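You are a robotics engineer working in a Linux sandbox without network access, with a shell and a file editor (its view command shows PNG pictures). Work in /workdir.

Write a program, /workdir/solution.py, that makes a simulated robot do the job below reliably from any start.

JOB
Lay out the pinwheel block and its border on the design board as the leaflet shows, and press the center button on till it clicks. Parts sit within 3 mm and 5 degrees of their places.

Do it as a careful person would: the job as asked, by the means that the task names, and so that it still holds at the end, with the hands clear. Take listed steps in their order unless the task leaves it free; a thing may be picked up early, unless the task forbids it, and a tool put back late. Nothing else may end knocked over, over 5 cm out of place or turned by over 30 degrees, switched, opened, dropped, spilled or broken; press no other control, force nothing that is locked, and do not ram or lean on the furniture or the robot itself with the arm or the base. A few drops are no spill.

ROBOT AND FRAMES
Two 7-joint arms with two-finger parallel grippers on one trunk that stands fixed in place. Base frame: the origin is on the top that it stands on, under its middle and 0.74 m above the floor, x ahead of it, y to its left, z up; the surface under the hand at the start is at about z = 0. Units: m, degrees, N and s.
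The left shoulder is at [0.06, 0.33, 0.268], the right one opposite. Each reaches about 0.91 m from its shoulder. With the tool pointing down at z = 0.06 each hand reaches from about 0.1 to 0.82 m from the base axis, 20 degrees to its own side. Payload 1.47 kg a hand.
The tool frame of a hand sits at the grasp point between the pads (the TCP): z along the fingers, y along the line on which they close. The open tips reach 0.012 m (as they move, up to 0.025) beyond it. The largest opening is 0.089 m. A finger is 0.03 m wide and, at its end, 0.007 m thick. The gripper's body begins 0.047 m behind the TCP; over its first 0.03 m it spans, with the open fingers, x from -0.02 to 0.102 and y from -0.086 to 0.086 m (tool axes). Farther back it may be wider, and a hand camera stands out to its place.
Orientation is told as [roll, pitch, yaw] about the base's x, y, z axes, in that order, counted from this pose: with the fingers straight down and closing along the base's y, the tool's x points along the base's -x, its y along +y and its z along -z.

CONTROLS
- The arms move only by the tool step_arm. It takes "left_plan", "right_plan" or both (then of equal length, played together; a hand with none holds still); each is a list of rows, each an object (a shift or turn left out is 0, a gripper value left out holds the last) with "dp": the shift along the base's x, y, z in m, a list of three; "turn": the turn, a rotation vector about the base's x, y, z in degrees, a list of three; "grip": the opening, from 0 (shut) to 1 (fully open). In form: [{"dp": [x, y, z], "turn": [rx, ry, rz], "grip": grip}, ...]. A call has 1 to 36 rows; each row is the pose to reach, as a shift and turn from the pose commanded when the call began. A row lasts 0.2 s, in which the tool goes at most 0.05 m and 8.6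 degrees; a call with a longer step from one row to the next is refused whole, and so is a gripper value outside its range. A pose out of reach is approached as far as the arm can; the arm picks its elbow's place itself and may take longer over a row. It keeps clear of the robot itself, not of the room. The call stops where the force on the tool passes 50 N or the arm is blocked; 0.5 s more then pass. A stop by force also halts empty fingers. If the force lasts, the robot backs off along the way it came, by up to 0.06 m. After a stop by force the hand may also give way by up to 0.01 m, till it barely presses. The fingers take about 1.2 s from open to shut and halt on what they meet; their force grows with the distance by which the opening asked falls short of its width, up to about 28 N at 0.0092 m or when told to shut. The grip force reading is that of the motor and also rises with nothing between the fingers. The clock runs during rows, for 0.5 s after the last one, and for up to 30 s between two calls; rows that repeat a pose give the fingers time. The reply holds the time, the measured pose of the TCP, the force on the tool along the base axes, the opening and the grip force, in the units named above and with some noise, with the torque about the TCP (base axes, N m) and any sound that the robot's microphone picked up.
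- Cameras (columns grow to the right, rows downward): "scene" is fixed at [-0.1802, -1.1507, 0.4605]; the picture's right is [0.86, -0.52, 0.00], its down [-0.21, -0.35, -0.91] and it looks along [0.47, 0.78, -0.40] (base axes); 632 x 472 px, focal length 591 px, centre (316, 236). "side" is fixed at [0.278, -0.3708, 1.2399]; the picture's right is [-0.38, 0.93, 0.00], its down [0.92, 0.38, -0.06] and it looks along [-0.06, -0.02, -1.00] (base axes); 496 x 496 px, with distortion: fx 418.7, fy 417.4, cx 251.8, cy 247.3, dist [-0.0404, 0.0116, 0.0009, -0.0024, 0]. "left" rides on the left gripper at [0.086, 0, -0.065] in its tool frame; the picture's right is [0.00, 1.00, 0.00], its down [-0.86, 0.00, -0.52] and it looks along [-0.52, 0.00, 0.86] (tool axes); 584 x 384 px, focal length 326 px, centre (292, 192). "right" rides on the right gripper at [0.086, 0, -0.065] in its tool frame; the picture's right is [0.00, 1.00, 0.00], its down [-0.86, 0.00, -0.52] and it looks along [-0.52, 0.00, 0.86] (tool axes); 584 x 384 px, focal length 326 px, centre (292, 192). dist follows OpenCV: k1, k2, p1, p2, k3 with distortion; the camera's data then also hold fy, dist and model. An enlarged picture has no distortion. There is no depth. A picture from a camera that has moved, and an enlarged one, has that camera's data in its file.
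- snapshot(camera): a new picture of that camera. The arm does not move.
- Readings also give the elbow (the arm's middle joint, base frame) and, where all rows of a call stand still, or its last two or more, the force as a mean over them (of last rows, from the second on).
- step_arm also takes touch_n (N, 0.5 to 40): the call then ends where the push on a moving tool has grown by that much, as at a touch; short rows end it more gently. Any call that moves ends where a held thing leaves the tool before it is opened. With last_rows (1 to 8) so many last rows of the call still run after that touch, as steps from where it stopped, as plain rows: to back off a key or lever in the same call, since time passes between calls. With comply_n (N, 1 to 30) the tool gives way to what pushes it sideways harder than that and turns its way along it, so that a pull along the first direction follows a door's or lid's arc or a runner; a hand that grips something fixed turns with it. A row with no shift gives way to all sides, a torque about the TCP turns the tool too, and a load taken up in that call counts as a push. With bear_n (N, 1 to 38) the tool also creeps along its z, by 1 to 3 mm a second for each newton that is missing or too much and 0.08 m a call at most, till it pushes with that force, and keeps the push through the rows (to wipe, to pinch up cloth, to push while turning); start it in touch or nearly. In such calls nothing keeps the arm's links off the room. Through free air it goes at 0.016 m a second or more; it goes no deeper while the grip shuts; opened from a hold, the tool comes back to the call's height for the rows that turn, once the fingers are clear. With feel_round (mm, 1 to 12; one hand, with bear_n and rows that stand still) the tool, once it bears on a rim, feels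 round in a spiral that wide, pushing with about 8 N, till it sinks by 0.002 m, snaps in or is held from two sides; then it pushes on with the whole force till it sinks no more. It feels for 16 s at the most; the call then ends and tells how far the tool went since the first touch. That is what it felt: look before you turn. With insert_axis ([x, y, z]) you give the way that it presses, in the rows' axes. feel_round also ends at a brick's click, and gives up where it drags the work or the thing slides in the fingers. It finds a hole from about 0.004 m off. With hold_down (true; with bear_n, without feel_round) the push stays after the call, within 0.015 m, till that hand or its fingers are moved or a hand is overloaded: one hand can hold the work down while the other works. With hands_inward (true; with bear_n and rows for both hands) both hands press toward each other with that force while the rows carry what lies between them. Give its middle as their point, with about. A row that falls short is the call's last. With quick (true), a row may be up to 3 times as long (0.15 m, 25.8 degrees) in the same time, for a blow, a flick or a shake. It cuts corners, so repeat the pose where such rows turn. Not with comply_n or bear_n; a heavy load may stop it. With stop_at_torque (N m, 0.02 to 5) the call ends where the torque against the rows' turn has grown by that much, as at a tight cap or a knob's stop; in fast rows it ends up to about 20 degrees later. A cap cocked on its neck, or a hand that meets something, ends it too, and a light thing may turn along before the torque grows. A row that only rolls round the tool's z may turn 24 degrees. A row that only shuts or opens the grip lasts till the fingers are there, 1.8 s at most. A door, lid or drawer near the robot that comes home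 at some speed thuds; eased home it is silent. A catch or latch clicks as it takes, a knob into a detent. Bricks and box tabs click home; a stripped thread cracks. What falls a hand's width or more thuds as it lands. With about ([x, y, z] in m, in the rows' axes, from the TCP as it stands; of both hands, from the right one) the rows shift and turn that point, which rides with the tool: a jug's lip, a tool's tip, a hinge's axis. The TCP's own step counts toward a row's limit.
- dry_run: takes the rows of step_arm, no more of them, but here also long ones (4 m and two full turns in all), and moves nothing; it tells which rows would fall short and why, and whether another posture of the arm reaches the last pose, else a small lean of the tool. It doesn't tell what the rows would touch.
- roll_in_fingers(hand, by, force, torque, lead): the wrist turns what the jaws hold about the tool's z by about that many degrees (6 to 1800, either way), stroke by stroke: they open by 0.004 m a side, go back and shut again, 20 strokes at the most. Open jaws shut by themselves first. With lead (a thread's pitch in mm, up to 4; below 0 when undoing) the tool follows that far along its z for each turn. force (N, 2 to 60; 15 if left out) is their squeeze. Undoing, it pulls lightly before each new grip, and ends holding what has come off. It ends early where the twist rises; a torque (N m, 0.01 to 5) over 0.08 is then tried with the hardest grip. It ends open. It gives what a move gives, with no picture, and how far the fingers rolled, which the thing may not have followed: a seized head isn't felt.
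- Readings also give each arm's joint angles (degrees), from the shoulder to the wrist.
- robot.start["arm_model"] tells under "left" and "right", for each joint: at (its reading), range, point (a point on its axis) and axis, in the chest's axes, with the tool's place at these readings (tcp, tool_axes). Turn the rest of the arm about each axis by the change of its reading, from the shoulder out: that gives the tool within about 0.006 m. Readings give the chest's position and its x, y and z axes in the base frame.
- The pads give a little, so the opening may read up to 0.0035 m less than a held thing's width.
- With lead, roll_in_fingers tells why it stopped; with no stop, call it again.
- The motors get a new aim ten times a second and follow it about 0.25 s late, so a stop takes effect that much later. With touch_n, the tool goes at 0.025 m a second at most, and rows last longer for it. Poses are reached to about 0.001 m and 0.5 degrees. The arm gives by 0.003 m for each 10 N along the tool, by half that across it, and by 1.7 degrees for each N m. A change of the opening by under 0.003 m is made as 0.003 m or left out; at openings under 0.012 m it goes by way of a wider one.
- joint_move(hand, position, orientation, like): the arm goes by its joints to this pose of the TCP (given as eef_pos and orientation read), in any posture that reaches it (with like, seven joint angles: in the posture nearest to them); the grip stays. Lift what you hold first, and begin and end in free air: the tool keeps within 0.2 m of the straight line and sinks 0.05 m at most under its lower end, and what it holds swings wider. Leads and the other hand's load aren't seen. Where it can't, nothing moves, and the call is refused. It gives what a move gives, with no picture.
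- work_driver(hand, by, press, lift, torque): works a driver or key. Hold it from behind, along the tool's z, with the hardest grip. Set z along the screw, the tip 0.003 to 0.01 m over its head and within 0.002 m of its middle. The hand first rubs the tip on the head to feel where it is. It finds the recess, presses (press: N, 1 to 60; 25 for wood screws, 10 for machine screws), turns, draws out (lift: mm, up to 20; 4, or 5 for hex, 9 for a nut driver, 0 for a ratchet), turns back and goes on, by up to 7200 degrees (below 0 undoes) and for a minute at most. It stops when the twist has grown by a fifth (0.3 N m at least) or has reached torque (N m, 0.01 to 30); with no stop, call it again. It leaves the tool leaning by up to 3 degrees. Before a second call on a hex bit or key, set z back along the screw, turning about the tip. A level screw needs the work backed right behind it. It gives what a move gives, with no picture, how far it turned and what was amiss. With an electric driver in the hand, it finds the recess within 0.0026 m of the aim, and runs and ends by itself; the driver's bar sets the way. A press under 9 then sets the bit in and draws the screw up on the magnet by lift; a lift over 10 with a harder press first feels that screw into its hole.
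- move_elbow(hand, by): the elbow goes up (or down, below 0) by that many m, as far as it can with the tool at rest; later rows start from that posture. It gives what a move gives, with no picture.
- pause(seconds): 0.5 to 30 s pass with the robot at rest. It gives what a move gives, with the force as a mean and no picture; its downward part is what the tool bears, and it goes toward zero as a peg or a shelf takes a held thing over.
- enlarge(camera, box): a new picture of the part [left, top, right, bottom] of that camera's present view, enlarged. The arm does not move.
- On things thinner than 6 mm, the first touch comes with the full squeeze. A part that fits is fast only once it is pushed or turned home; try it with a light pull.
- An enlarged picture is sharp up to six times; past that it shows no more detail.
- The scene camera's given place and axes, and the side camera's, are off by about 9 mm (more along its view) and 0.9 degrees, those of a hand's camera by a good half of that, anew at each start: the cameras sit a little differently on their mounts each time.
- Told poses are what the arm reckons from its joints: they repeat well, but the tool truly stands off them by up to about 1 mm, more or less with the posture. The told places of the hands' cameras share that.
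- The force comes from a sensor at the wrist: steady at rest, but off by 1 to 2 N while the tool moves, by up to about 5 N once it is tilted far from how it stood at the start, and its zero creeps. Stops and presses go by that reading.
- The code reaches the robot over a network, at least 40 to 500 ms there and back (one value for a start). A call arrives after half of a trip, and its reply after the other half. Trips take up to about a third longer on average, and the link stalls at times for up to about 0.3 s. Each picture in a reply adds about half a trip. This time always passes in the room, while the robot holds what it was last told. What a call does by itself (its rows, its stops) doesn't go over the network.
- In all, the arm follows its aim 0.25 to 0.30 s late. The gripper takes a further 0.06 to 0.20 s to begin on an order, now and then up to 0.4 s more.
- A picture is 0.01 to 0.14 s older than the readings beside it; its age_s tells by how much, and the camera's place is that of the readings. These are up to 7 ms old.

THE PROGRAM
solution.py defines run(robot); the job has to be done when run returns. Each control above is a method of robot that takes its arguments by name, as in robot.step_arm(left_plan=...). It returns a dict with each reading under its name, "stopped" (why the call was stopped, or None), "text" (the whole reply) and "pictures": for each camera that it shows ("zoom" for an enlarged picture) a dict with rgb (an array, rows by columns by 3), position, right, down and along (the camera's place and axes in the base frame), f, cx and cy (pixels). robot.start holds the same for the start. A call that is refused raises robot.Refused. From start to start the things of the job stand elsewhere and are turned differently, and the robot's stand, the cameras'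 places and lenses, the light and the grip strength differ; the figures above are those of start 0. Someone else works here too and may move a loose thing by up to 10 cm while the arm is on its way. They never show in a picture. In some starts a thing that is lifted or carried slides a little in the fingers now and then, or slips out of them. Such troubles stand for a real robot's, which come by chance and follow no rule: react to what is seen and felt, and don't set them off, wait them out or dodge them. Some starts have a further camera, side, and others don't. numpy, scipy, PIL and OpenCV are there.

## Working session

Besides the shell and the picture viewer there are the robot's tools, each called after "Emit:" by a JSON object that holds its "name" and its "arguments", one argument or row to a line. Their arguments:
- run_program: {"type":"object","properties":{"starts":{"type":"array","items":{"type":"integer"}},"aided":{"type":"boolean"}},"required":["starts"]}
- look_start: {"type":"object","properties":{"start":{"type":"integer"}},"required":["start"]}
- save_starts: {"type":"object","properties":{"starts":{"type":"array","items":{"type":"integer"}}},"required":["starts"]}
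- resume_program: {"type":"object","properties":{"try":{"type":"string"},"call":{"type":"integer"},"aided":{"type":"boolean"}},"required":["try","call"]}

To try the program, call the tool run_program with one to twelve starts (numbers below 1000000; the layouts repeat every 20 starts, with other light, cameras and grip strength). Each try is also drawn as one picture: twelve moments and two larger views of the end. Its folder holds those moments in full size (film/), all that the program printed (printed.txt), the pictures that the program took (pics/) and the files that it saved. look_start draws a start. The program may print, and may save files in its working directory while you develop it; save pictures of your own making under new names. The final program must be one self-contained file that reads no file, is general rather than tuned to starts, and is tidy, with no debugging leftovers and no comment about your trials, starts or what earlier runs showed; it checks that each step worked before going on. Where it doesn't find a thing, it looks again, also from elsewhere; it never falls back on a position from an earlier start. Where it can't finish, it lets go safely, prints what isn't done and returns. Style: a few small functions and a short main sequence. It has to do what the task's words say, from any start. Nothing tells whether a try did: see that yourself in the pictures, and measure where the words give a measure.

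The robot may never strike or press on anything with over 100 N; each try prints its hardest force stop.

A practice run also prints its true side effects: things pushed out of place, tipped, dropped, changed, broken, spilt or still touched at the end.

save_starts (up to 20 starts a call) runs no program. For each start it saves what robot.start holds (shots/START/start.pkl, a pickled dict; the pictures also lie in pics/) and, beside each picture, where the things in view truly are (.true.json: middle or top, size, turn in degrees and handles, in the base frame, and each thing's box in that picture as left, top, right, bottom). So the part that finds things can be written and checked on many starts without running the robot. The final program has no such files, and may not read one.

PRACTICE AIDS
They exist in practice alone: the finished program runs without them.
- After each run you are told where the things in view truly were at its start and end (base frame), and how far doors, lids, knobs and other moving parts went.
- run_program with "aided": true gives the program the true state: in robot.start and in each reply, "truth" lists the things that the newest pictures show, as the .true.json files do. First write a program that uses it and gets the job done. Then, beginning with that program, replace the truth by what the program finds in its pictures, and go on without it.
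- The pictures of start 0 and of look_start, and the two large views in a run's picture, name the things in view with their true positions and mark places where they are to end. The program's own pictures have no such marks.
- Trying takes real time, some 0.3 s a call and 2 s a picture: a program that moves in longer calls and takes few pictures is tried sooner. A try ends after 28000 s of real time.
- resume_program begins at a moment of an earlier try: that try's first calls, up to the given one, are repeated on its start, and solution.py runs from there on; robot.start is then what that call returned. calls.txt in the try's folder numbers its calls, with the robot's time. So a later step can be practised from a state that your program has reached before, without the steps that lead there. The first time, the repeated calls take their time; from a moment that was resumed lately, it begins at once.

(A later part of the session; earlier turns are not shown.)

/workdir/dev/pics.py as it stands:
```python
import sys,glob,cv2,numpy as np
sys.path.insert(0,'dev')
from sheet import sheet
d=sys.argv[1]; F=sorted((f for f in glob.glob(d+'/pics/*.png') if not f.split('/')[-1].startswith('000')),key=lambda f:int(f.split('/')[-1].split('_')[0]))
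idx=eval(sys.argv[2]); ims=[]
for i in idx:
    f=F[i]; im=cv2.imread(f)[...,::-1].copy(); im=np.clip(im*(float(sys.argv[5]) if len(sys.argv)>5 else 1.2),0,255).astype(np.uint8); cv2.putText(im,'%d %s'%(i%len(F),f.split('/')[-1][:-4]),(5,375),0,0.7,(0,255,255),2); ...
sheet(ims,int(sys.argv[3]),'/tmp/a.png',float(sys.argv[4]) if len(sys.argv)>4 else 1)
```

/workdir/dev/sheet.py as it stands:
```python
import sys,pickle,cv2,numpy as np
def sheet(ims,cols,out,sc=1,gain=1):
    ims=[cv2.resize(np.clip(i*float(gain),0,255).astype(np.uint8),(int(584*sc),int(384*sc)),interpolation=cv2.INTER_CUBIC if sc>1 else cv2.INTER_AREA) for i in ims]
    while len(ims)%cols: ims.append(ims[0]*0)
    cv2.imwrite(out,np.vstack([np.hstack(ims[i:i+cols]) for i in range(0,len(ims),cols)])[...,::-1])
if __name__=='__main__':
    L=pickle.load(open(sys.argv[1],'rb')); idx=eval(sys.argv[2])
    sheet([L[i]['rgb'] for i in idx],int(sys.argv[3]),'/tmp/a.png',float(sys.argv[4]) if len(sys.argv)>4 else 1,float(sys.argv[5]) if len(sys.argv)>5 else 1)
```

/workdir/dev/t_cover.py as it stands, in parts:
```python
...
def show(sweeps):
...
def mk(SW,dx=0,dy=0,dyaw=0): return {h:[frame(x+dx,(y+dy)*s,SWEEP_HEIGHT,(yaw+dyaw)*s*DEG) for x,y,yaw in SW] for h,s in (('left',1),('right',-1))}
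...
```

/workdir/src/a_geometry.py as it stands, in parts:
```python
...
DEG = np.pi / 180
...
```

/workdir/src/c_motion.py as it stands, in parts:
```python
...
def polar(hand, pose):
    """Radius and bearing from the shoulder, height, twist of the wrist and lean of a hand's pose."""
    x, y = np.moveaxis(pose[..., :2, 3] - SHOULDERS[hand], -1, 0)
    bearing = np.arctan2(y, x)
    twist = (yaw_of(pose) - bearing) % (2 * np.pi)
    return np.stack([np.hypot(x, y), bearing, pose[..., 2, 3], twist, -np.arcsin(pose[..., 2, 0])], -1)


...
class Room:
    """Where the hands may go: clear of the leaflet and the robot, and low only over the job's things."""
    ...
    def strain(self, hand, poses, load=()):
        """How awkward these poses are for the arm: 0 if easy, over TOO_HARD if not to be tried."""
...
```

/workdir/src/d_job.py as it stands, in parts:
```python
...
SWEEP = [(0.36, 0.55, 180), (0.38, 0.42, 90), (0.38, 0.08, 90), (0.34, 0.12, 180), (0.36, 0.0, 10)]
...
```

View /tmp/a.png

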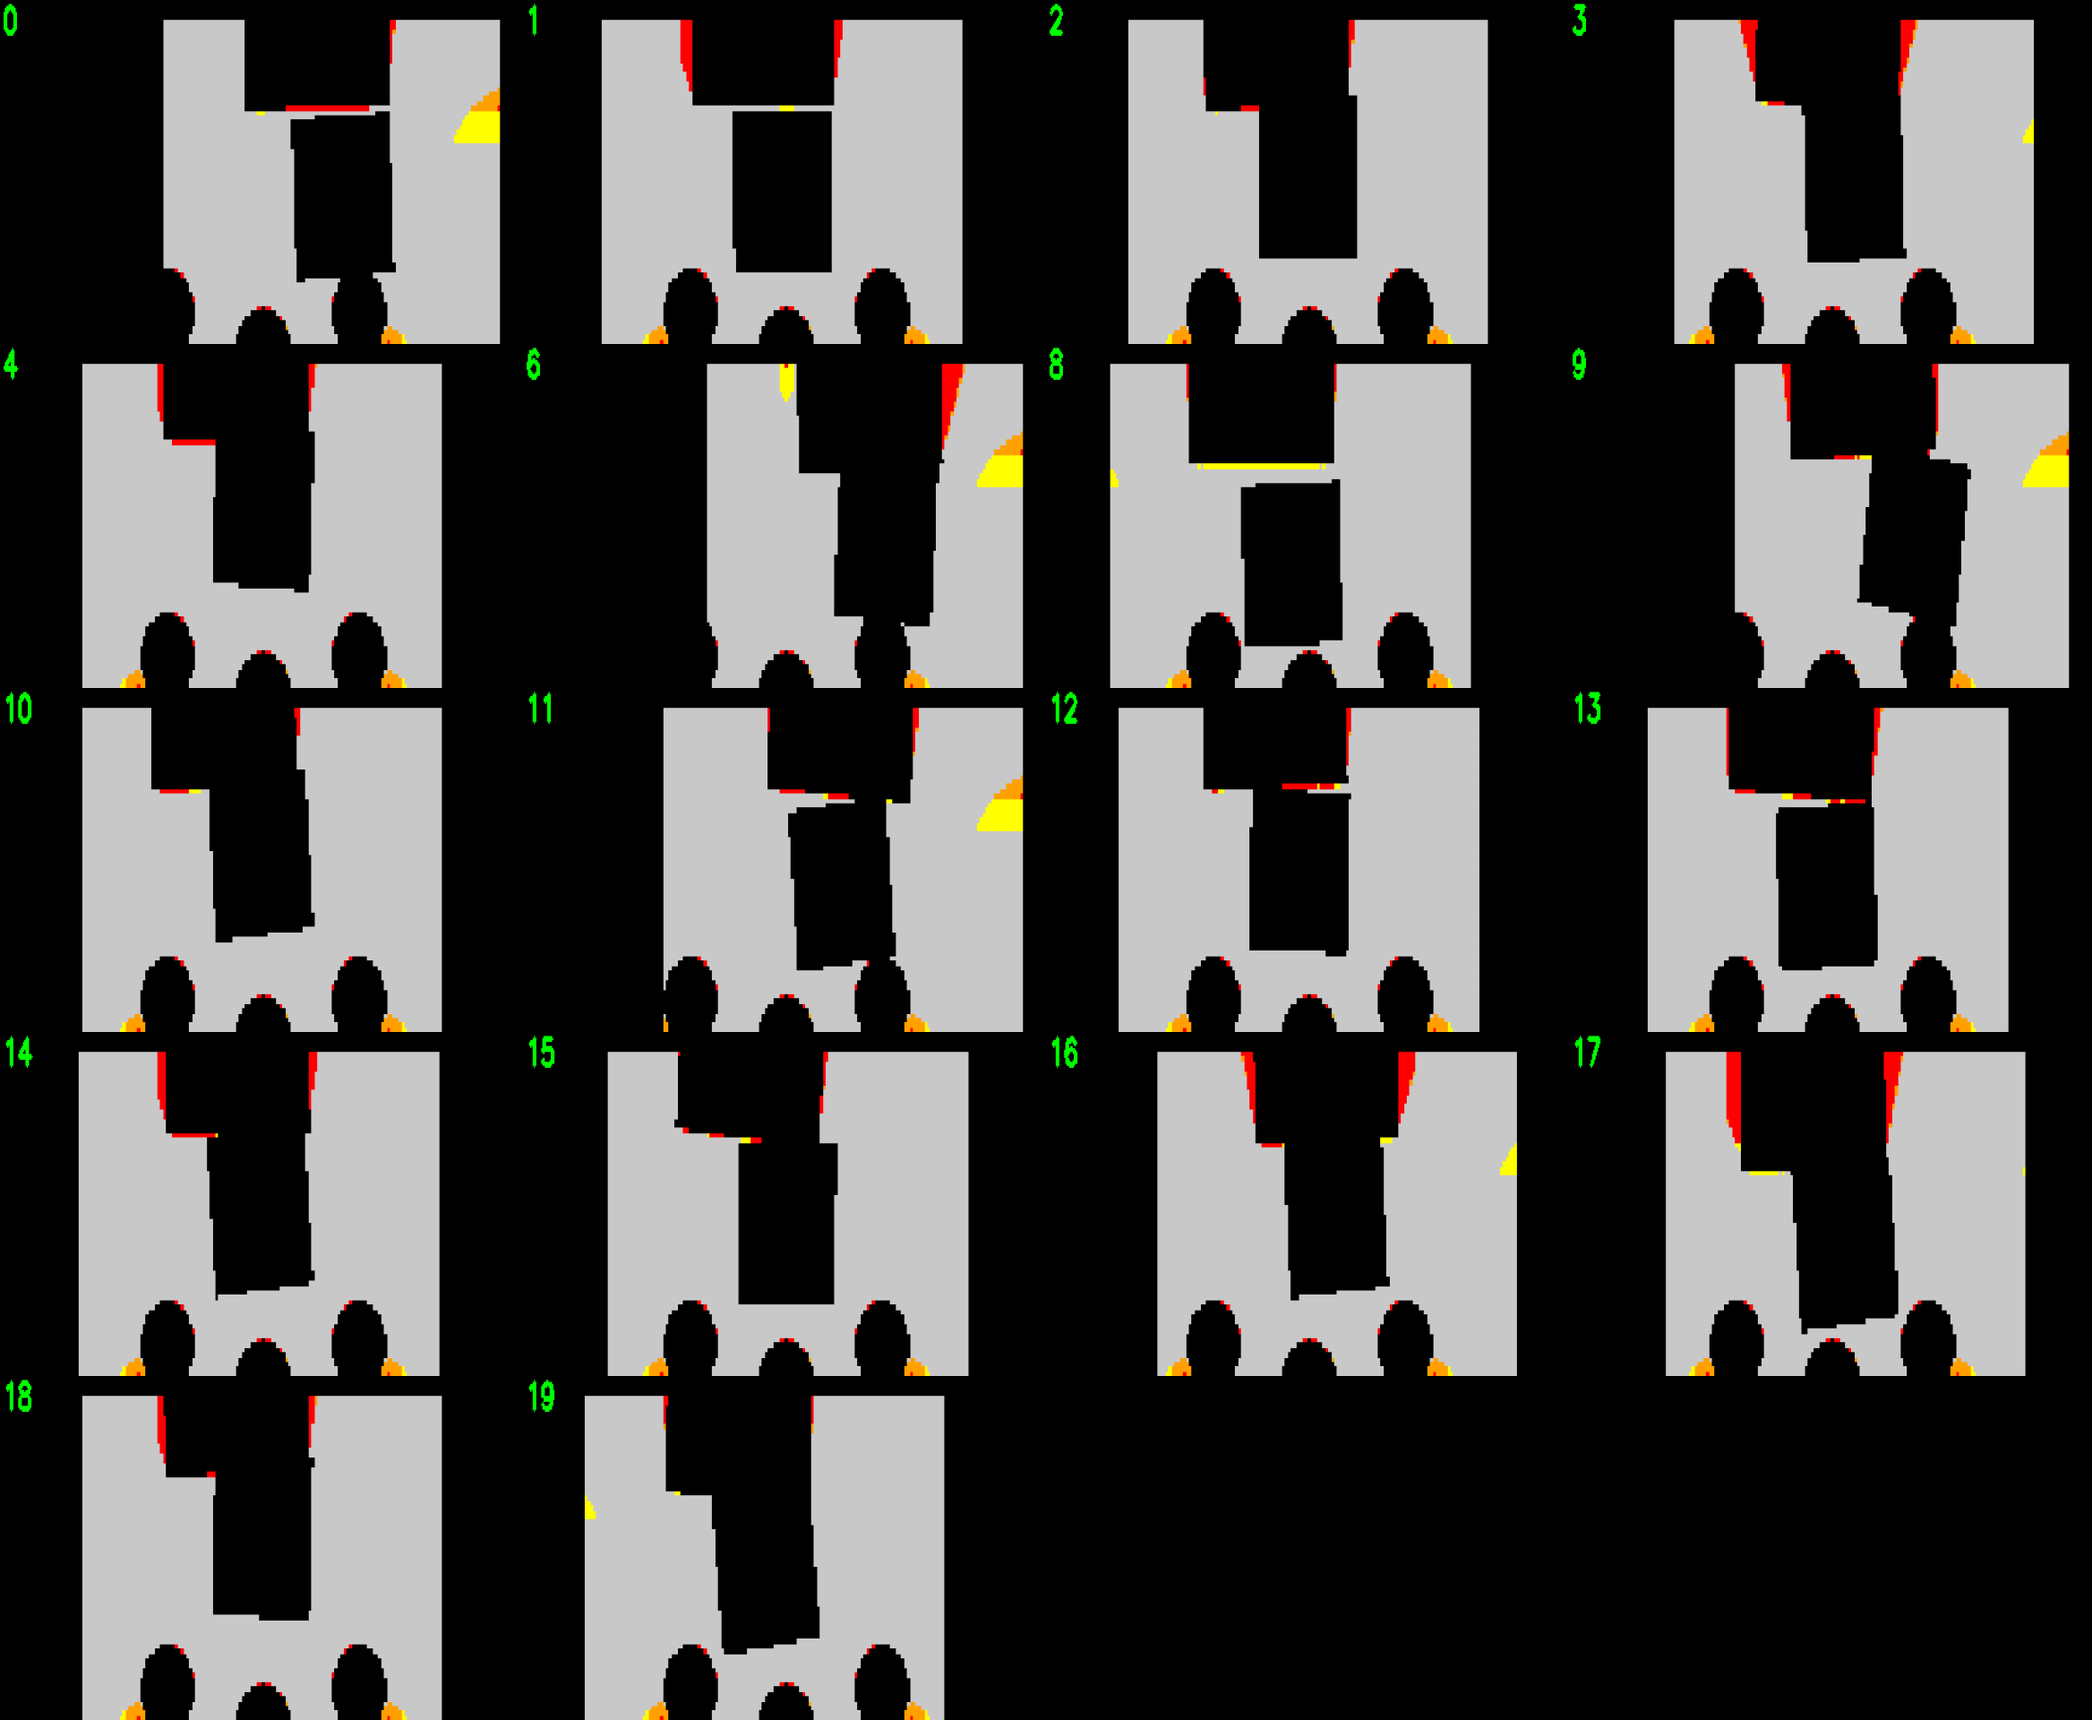

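```bash
cd /workdir && cat > /tmp/t.py <<'EOF'
exec(open('/workdir/dev/t_cover.py').read().split("if __name__")[0])
def var(SW,n): return [mk(SW,*( (0.08*min(i,1)*np.cos(2.4*i),0.08*min(i,1)*np.sin(2.4*i)))) for i in range(n)]
for extra in [(0.42,0.58,-35),(0.42,0.62,-25),(0.38,0.6,-20),(0.45,0.55,-40),(0.42,0.66,-10),(0.40,0.66,-20)]:
    print(extra,end=' '); show(var([extra]+SWEEP,4))
print('none',end=' '); show(var(SWEEP,4))
EOF
python3 /tmp/t.py
```

```text
(0.42, 0.58, -35) blind cm2 mean [106.11  38.94  24.22  17.72] max [159  63  49  29] worst strain 0.1058230794962172
(0.42, 0.62, -25) blind cm2 mean [77.61 26.89 21.33 17.22] max [106  55  53  29] worst strain 0.20403250963913208
(0.38, 0.6, -20) blind cm2 mean [76.22 29.11 22.06 17.22] max [109  58  56  29] worst strain 0.09595910002513183
(0.45, 0.55, -40) blind cm2 mean [119.67  42.89  25.94  17.5 ] max [191  76  48  29] worst strain 0.13068550592021536
(0.42, 0.66, -10) blind cm2 mean [78.28 28.11 20.5  17.22] max [110  55  49  29] worst strain 1.8184242729034512
(0.4, 0.66, -20) blind cm2 mean [75.   27.28 20.94 17.28] max [110  51  49  29] worst strain 0.2656487540952138
none blind cm2 mean [150.72  63.67  37.61  31.  ] max [273 158  63  60] worst strain 0.09595910002513183
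```

```bash
cd /workdir && cat > /tmp/t.py <<'EOF'
exec(open('/workdir/dev/t_cover.py').read().split("if __name__")[0])
def var(SW,n): return [mk(SW,*( (0.08*min(i,1)*np.cos(2.4*i),0.08*min(i,1)*np.sin(2.4*i)))) for i in range(n)]
SW=[(0.38,0.6,-20)]+SWEEP
for sw in var(SW,8):
    print([ '%.0f/%.2f'%(polar('left',p)[3]/DEG,polar('left',p)[0]) for p in sw['left']], max(Room().strain('left',p) for p in sw['left']))
show(var(SW,30)); show(var(SW,4))
EOF
python3 /tmp/t.py; python3 dev/pics.py runs/035_start127 "[0,1,5,6]" 2 1; cp /tmp/a.png /tmp/b.png; python3 /tmp/t.py >/dev/null; python3 -c "
import cv2; a=cv2.imread('/tmp/a.png'); cv2.imwrite('/tmp/a.png',cv2.resize(a,None,fx=.5,fy=.5,interpolation=cv2.INTER_AREA))"
```

```text
['300/0.42', '144/0.37', '74/0.33', '128/0.41', '217/0.35', '58/0.45'] 0.0
['289/0.42', '131/0.36', '61/0.30', '127/0.33', '215/0.27', '59/0.37'] 0.0
['310/0.38', '155/0.34', '88/0.33', '135/0.46', '225/0.41', '63/0.51'] 0.09595910002513183
['298/0.50', '141/0.45', '67/0.40', '117/0.41', '204/0.36', '47/0.44'] 0.0555209734950875
['293/0.35', '137/0.30', '73/0.25', '138/0.36', '228/0.30', '67/0.41'] 0.0
['310/0.45', '154/0.41', '83/0.39', '127/0.49', '216/0.43', '55/0.52'] 0.13535049322891046
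['291/0.46', '133/0.41', '61/0.34', '120/0.35', '207/0.29', '52/0.38'] 0.0017563152472965938
['305/0.35', '150/0.30', '86/0.28', '139/0.43', '229/0.37', '67/0.48'] 0.02195773670580808
blind cm2 mean [76.22 29.11 22.06 17.22 14.5  12.78 12.78 12.78 12.22 12.22 12.17 12.11 10.11  9.44  9.44  9.44  9.33  9.33  9.33  9.33  9.33  8.89  8.89  8.89  8.89  8.89  8.83  8.83  8.83
  8.83] max [109  58  56  29  27  27  27  27  27  27  26  26  24  20  20  20  20  20  20  20  20  19  19  19  19  19  19  19  19  19] worst strain 0.14400107589659802
blind cm2 mean [76.22 29.11 22.06 17.22] max [109  58  56  29] worst strain 0.09595910002513183
```

View /tmp/a.png

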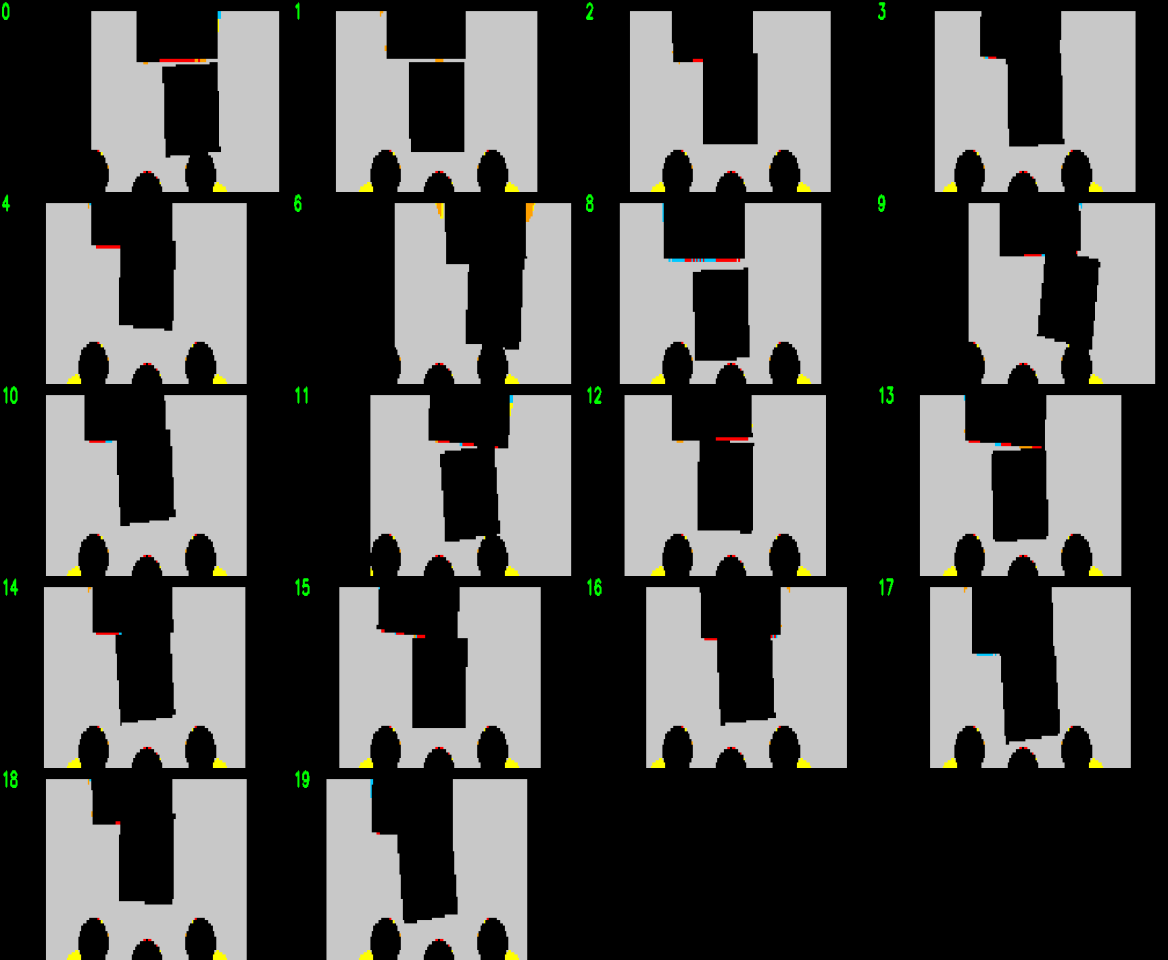

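View /tmp/b.png

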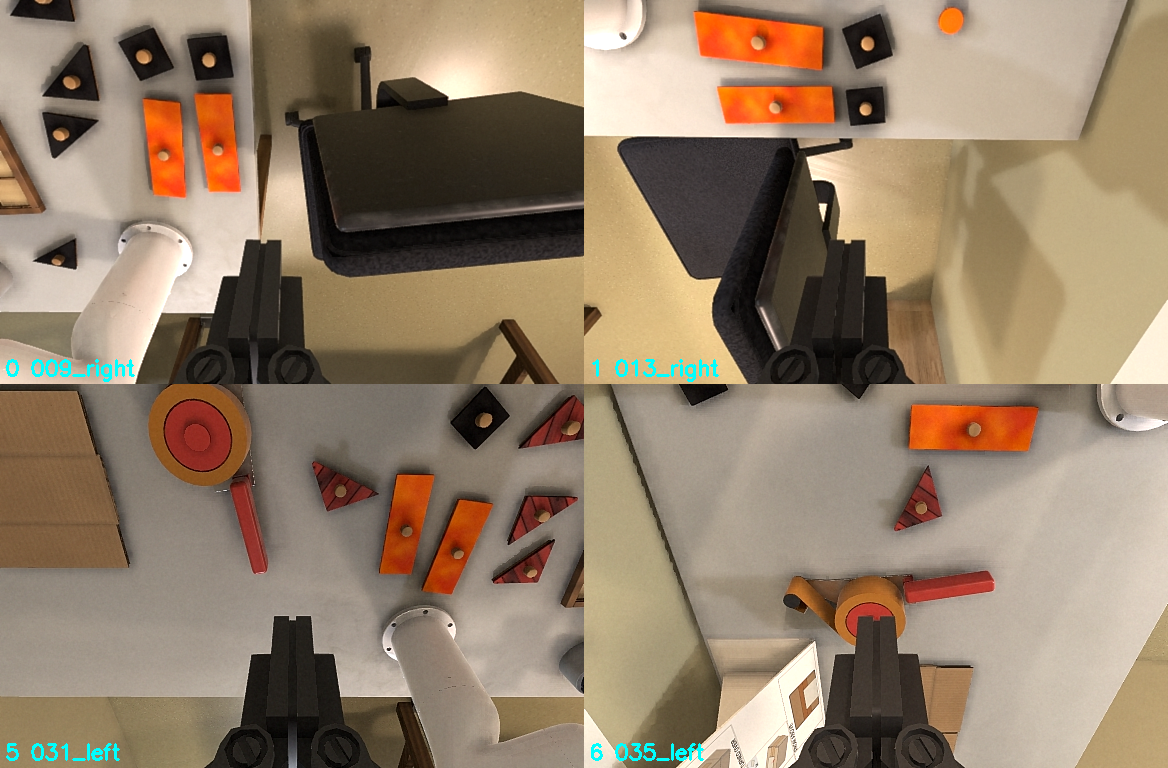

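```bash
cd /workdir && md5sum solution.py final_035.py && wc -l src/*.py && cat src/d_job.py
```

```text
d99886d03a9d59d8f59f54760666b611  solution.py
d99886d03a9d59d8f59f54760666b611  final_035.py
  213 src/a_geometry.py
  310 src/b_vision.py
  270 src/c_motion.py
  190 src/d_job.py
  315 src/e_work.py
   73 src/z_dev.py
 1371 total


# ---------------------------------------------------------------- what lies where

SWEEP = [(0.36, 0.55, 180), (0.38, 0.42, 90), (0.38, 0.08, 90), (0.34, 0.12, 180), (0.36, 0.0, 10)]
SWEEP_HEIGHT, LOOK_HEIGHT, CARRY_HEIGHT = 0.38, 0.08, 0.045
SURE, LIKELY = 0.7, 0.58    # the fits from which a part counts as found, and as worth a closer look


def lies_flat(part):
    return part.pose[2, 3] < 0.0035 and part.pose[2, 2] > np.cos(5 * DEG)


class Table:
    """What is known of the things on the table, and the looks that find it out."""

    def __init__(self, arms):
        self.arms, self.room = arms, arms.room
        self.board = None           # its pose
        self.stale = True           # whether the whole table has to be looked at
        self.loose = []             # the parts that are still to be laid
        self.laid = set()           # kind and number of each place that is filled
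        self.surveys = 0

    def places(self, kind):
        """The places of that kind that are still empty, by their number."""
        return {n: self.board @ place for n, place in enumerate(SHAPES[kind].places) if (kind, n) not in self.laid}

    def due(self):
        """The kind that the leaflet has next, or None when all is laid."""
        return next((kind for kind in SHAPES if self.missing(kind) > 0), None)

    def missing(self, kind):
        return len(SHAPES[kind].places) - sum(laid == kind for laid, _ in self.laid)

    def unseen(self, kind):
        return self.missing(kind) - sum(part.kind == kind for part in self.loose)

    def laid_parts(self):
        return [Part(kind, self.board @ SHAPES[kind].places[n], 1) for kind, n in self.laid]

    def knobs(self):
        return [solids(part.kind, part.pose)[-1] for part in self.laid_parts()]

    def ridges(self, part):
        """Points along the upper edges of the board and of all parts but this one."""
        others = [other for other in self.loose + self.laid_parts() if other is not part]
        edges = [(self.board, BOARD)] + [(other.pose, SHAPES[other.kind]) for other in others]
        return np.vstack([carry(pose, shape.edges[:, [0, 1, 4]]) for pose, shape in edges]
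                         + [solids(other.kind, other.pose)[-1] for other in others])

    def covers(self, parts=()):
        return [self.room.card()] + [solid for part in parts for solid in solids(part.kind, part.pose)]

    def sweep(self, ahead):
        """Pictures of the whole table from high up, with both hands."""
        arms, views = self.arms, []
        for hand in arms.hands():
            side = np.sign(SHOULDERS[hand][1])
            poses = [frame(x + ahead, y * side, SWEEP_HEIGHT, yaw * side * DEG) for x, y, yaw in SWEEP]
            arms.use(hand, poses[0], afresh=True)
            for pose in poses:
                arms.travel(pose, 0)
                views.append(arms.look())
                views[-1].camera.note_grey(views[-1].picture["rgb"])
        return views

    def look_around(self, spot, height, count, backs=(-0.01, 0.025)):
        """Pictures of that x, y by the working hand, each from another side and from one of these distances."""
        arms, views = self.arms, []
        back, yaw, lean = grid(backs, np.arange(0, 360, 15) * DEG, np.array([0, -12, -24]) * DEG)
        poses = frame(*spot, height, yaw) @ frame(-back + height * np.tan(lean), lean=lean)
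        cost = self.room.strain(arms.hand, poses)
        for _ in range(count):
            ranked = poses[(cost + effort(arms.hand, arms.pose, poses)).argsort()]
            arms.travel(next(filter(arms.can_reach, ranked), ranked[0]), 0)
            views.append(arms.look())
            cost += 3 * np.clip(0.7 + np.cos(yaw - yaw_of(arms.pose)), 0, None) + 8 * alike(poses, arms.pose)
        return views

    def look_at_board(self, board, height, count):
        return self.look_around(board[:2, 3], height, count, backs=(0.02, 0.07))

    def survey(self):
        """Finds the board, the leaflet and the parts."""
        self.stale, self.surveys = True, self.surveys + 1
        views = self.sweep((-0.04, 0.0, 0.07)[self.surveys % 3])
        board = find_board(views)
        if self.laid:
            self.board = nearest_twin(BOARD, board, self.board)
            self.arms.reach_for(board[:2, 3])
            self.note_board(self.look_at_board(board, 0.16, 2), reach=0.012)
        else:
            self.board = self.fit_cameras(views, board)
        self.room.leaflet = find_leaflet(views, self.board)
        self.note_loose(views, least=SURE if self.surveys == 1 else LIKELY)
        self.stale = False
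        if self.surveys > 1 and self.due() and self.unseen(self.due()) > 0:
            self.look_over(self.due(), self.board[:2, 3], 0.22)
        log('survey', self.board[:2, 3] * 1e3, yaw_of(self.board) / DEG, self.room.leaflet[:2, 3], len(self.loose), sorted(p.fit for p in self.loose)[:3], len(self.laid))  #DEV

    def fit_cameras(self, views, board):
        """Fits the cameras' mounts on the empty board, seen from high up and close by; returns its pose."""
        board, close = calibrate(views, board, 1), []
        hands = [hand for hand in self.arms.hands() if norm(board[:2, 3] - SHOULDERS[hand]) < 0.8]
        self.room.leaflet = find_leaflet(views, board)
        self.room.take_in(carry(board, at_height(BOARD.corners * 1.5, 0))[:, :2])
        for hand in hands:
            self.arms.use(hand, board)
            close += self.look_at_board(board, 0.12, 3)
        return calibrate(views + close, board, len(hands))

    def note_board(self, views, others=(), reach=0.005):
        """Measures the board in each view, and shifts the views to agree with the last."""
        laid = laid_shape([Part(kind, SHAPES[kind].places[n], 1) for kind, n in self.laid if kind != "button"])
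        covers, also = self.covers([*self.laid_parts(), *others]), [(laid, self.covers(others) + self.knobs())]
        fits = [(view, *refine([view], BOARD, self.board, reach, covers=covers, also=also)) for view in views]
        for view, board, fit in fits: log('  board', step_between(self.board, board)[:2] * 1e3, step_between(self.board, board)[5] / DEG, fit)  #DEV
        seen = [(view, board) for view, board, fit in fits if fit > 0.42]
        if not seen:
            self.stale = True
            raise Trouble("the board is no longer where it was")
        self.board = seen[-1][1]
        for view, board in seen:
            view.told = self.board @ inv(board) @ view.told

    def sits(self, views, kind, number):
        """Whether the view that shows it best has a part of that kind sitting in that place."""
        place = self.board @ SHAPES[kind].places[number]
        knobs = [solids(part.kind, part.pose)[-1] for part in self.laid_parts() if apart(part.pose, place) > 0.01]
        offset, clear = max((offset_from(view, kind, place, knobs) for view in views), key=lambda seen: seen[1])
        log(' sits', kind, number, offset * 1e3, clear)  #DEV
        return offset < 0.0026 and clear > 0.33

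    def amiss(self):
        """Goes over all laid parts; returns kind and number of one that does not sit in its place."""
        self.arms.reach_for(self.board[:2, 3])
        views = self.look_at_board(self.board, 0.16, 3)
        self.note_board(views)
        for kind, number in sorted(self.laid):
            if not self.sits(views, kind, number):
                close = self.look_around((self.board @ SHAPES[kind].places[number])[:2, 3], 0.12, 2)
                self.note_board(close)
                if not self.sits(close, kind, number):
                    return kind, number
        return None

    def note_loose(self, views, fallen=(), least=SURE):
        """Brings the list of loose parts up to date with these views."""
        kinds, covers = [kind for kind in SHAPES if self.missing(kind)], self.covers()
        seen = [part for view in views for part in find_parts(view, kinds, self.board, covers)]
        for part in self.loose:
            outline = carry(part.pose, at_height(SHAPES[part.kind].corners, PART_TOP))[:, None]
            if not any(view.reaches(outline).all() and view.sample(view.free(covers), outline).all() for view in views):
                seen.append(part._replace(fit=SURE))
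        self.loose = []
        for part in distinct([*seen, *fallen]):
            if part.fit >= least and self.unseen(part.kind) > 0:
                self.loose.append(part)
        self.room.take_in([part.pose[:2, 3] for part in self.loose])

    def is_new(self, part):
        """Whether this can be a part, and one that is not known yet."""
        return (part.pose[2, 3] > -0.002 and all(apart(part.pose, other.pose) > 0.02 for other in self.loose)
                and all(norm((part.pose - other.pose)[:3, 3]) > 0.008 for other in self.laid_parts()))

    def look_over(self, kind, spot, height):
        """Looks for a part round that x, y, on the table and on other things; True if it is found."""
        self.arms.reach_for(spot)
        views = self.look_around(spot, height, 3)
        if off_board(self.board, spot) < 0.03:
            self.note_board(views)
        fallen = find_fallen(views, kind, spot, self.covers() + self.knobs())
        self.note_loose(views, [part for part in fallen if self.is_new(part)])
        return self.unseen(kind) <= 0 or not all(map(lies_flat, self.loose))

    def search(self, kind, spot):
        """Looks for a part round that x, y from close by and from higher up; else the whole table is next."""
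        self.stale = True
        self.loose = [part for part in self.loose if lies_flat(part) and norm(part.pose[:2, 3] - spot) > 0.02]
        self.stale = not any(self.look_over(kind, spot, height) for height in (0.12, 0.24))

    def clearance(self, kind, poses):
        """How far a part of that kind that lay on the table in these poses would be from other things."""
        points = footprint(kind, poses)
        gaps = [off_board(self.board, points[..., :2]) - 0.08 * self.stale, self.room.distance(points)]
        if self.loose:
            others = KDTree(np.vstack([footprint(part.kind, part.pose) for part in self.loose]))
            gaps.append(others.query(points)[0])
        return np.min(gaps, axis=(0, 2))
```

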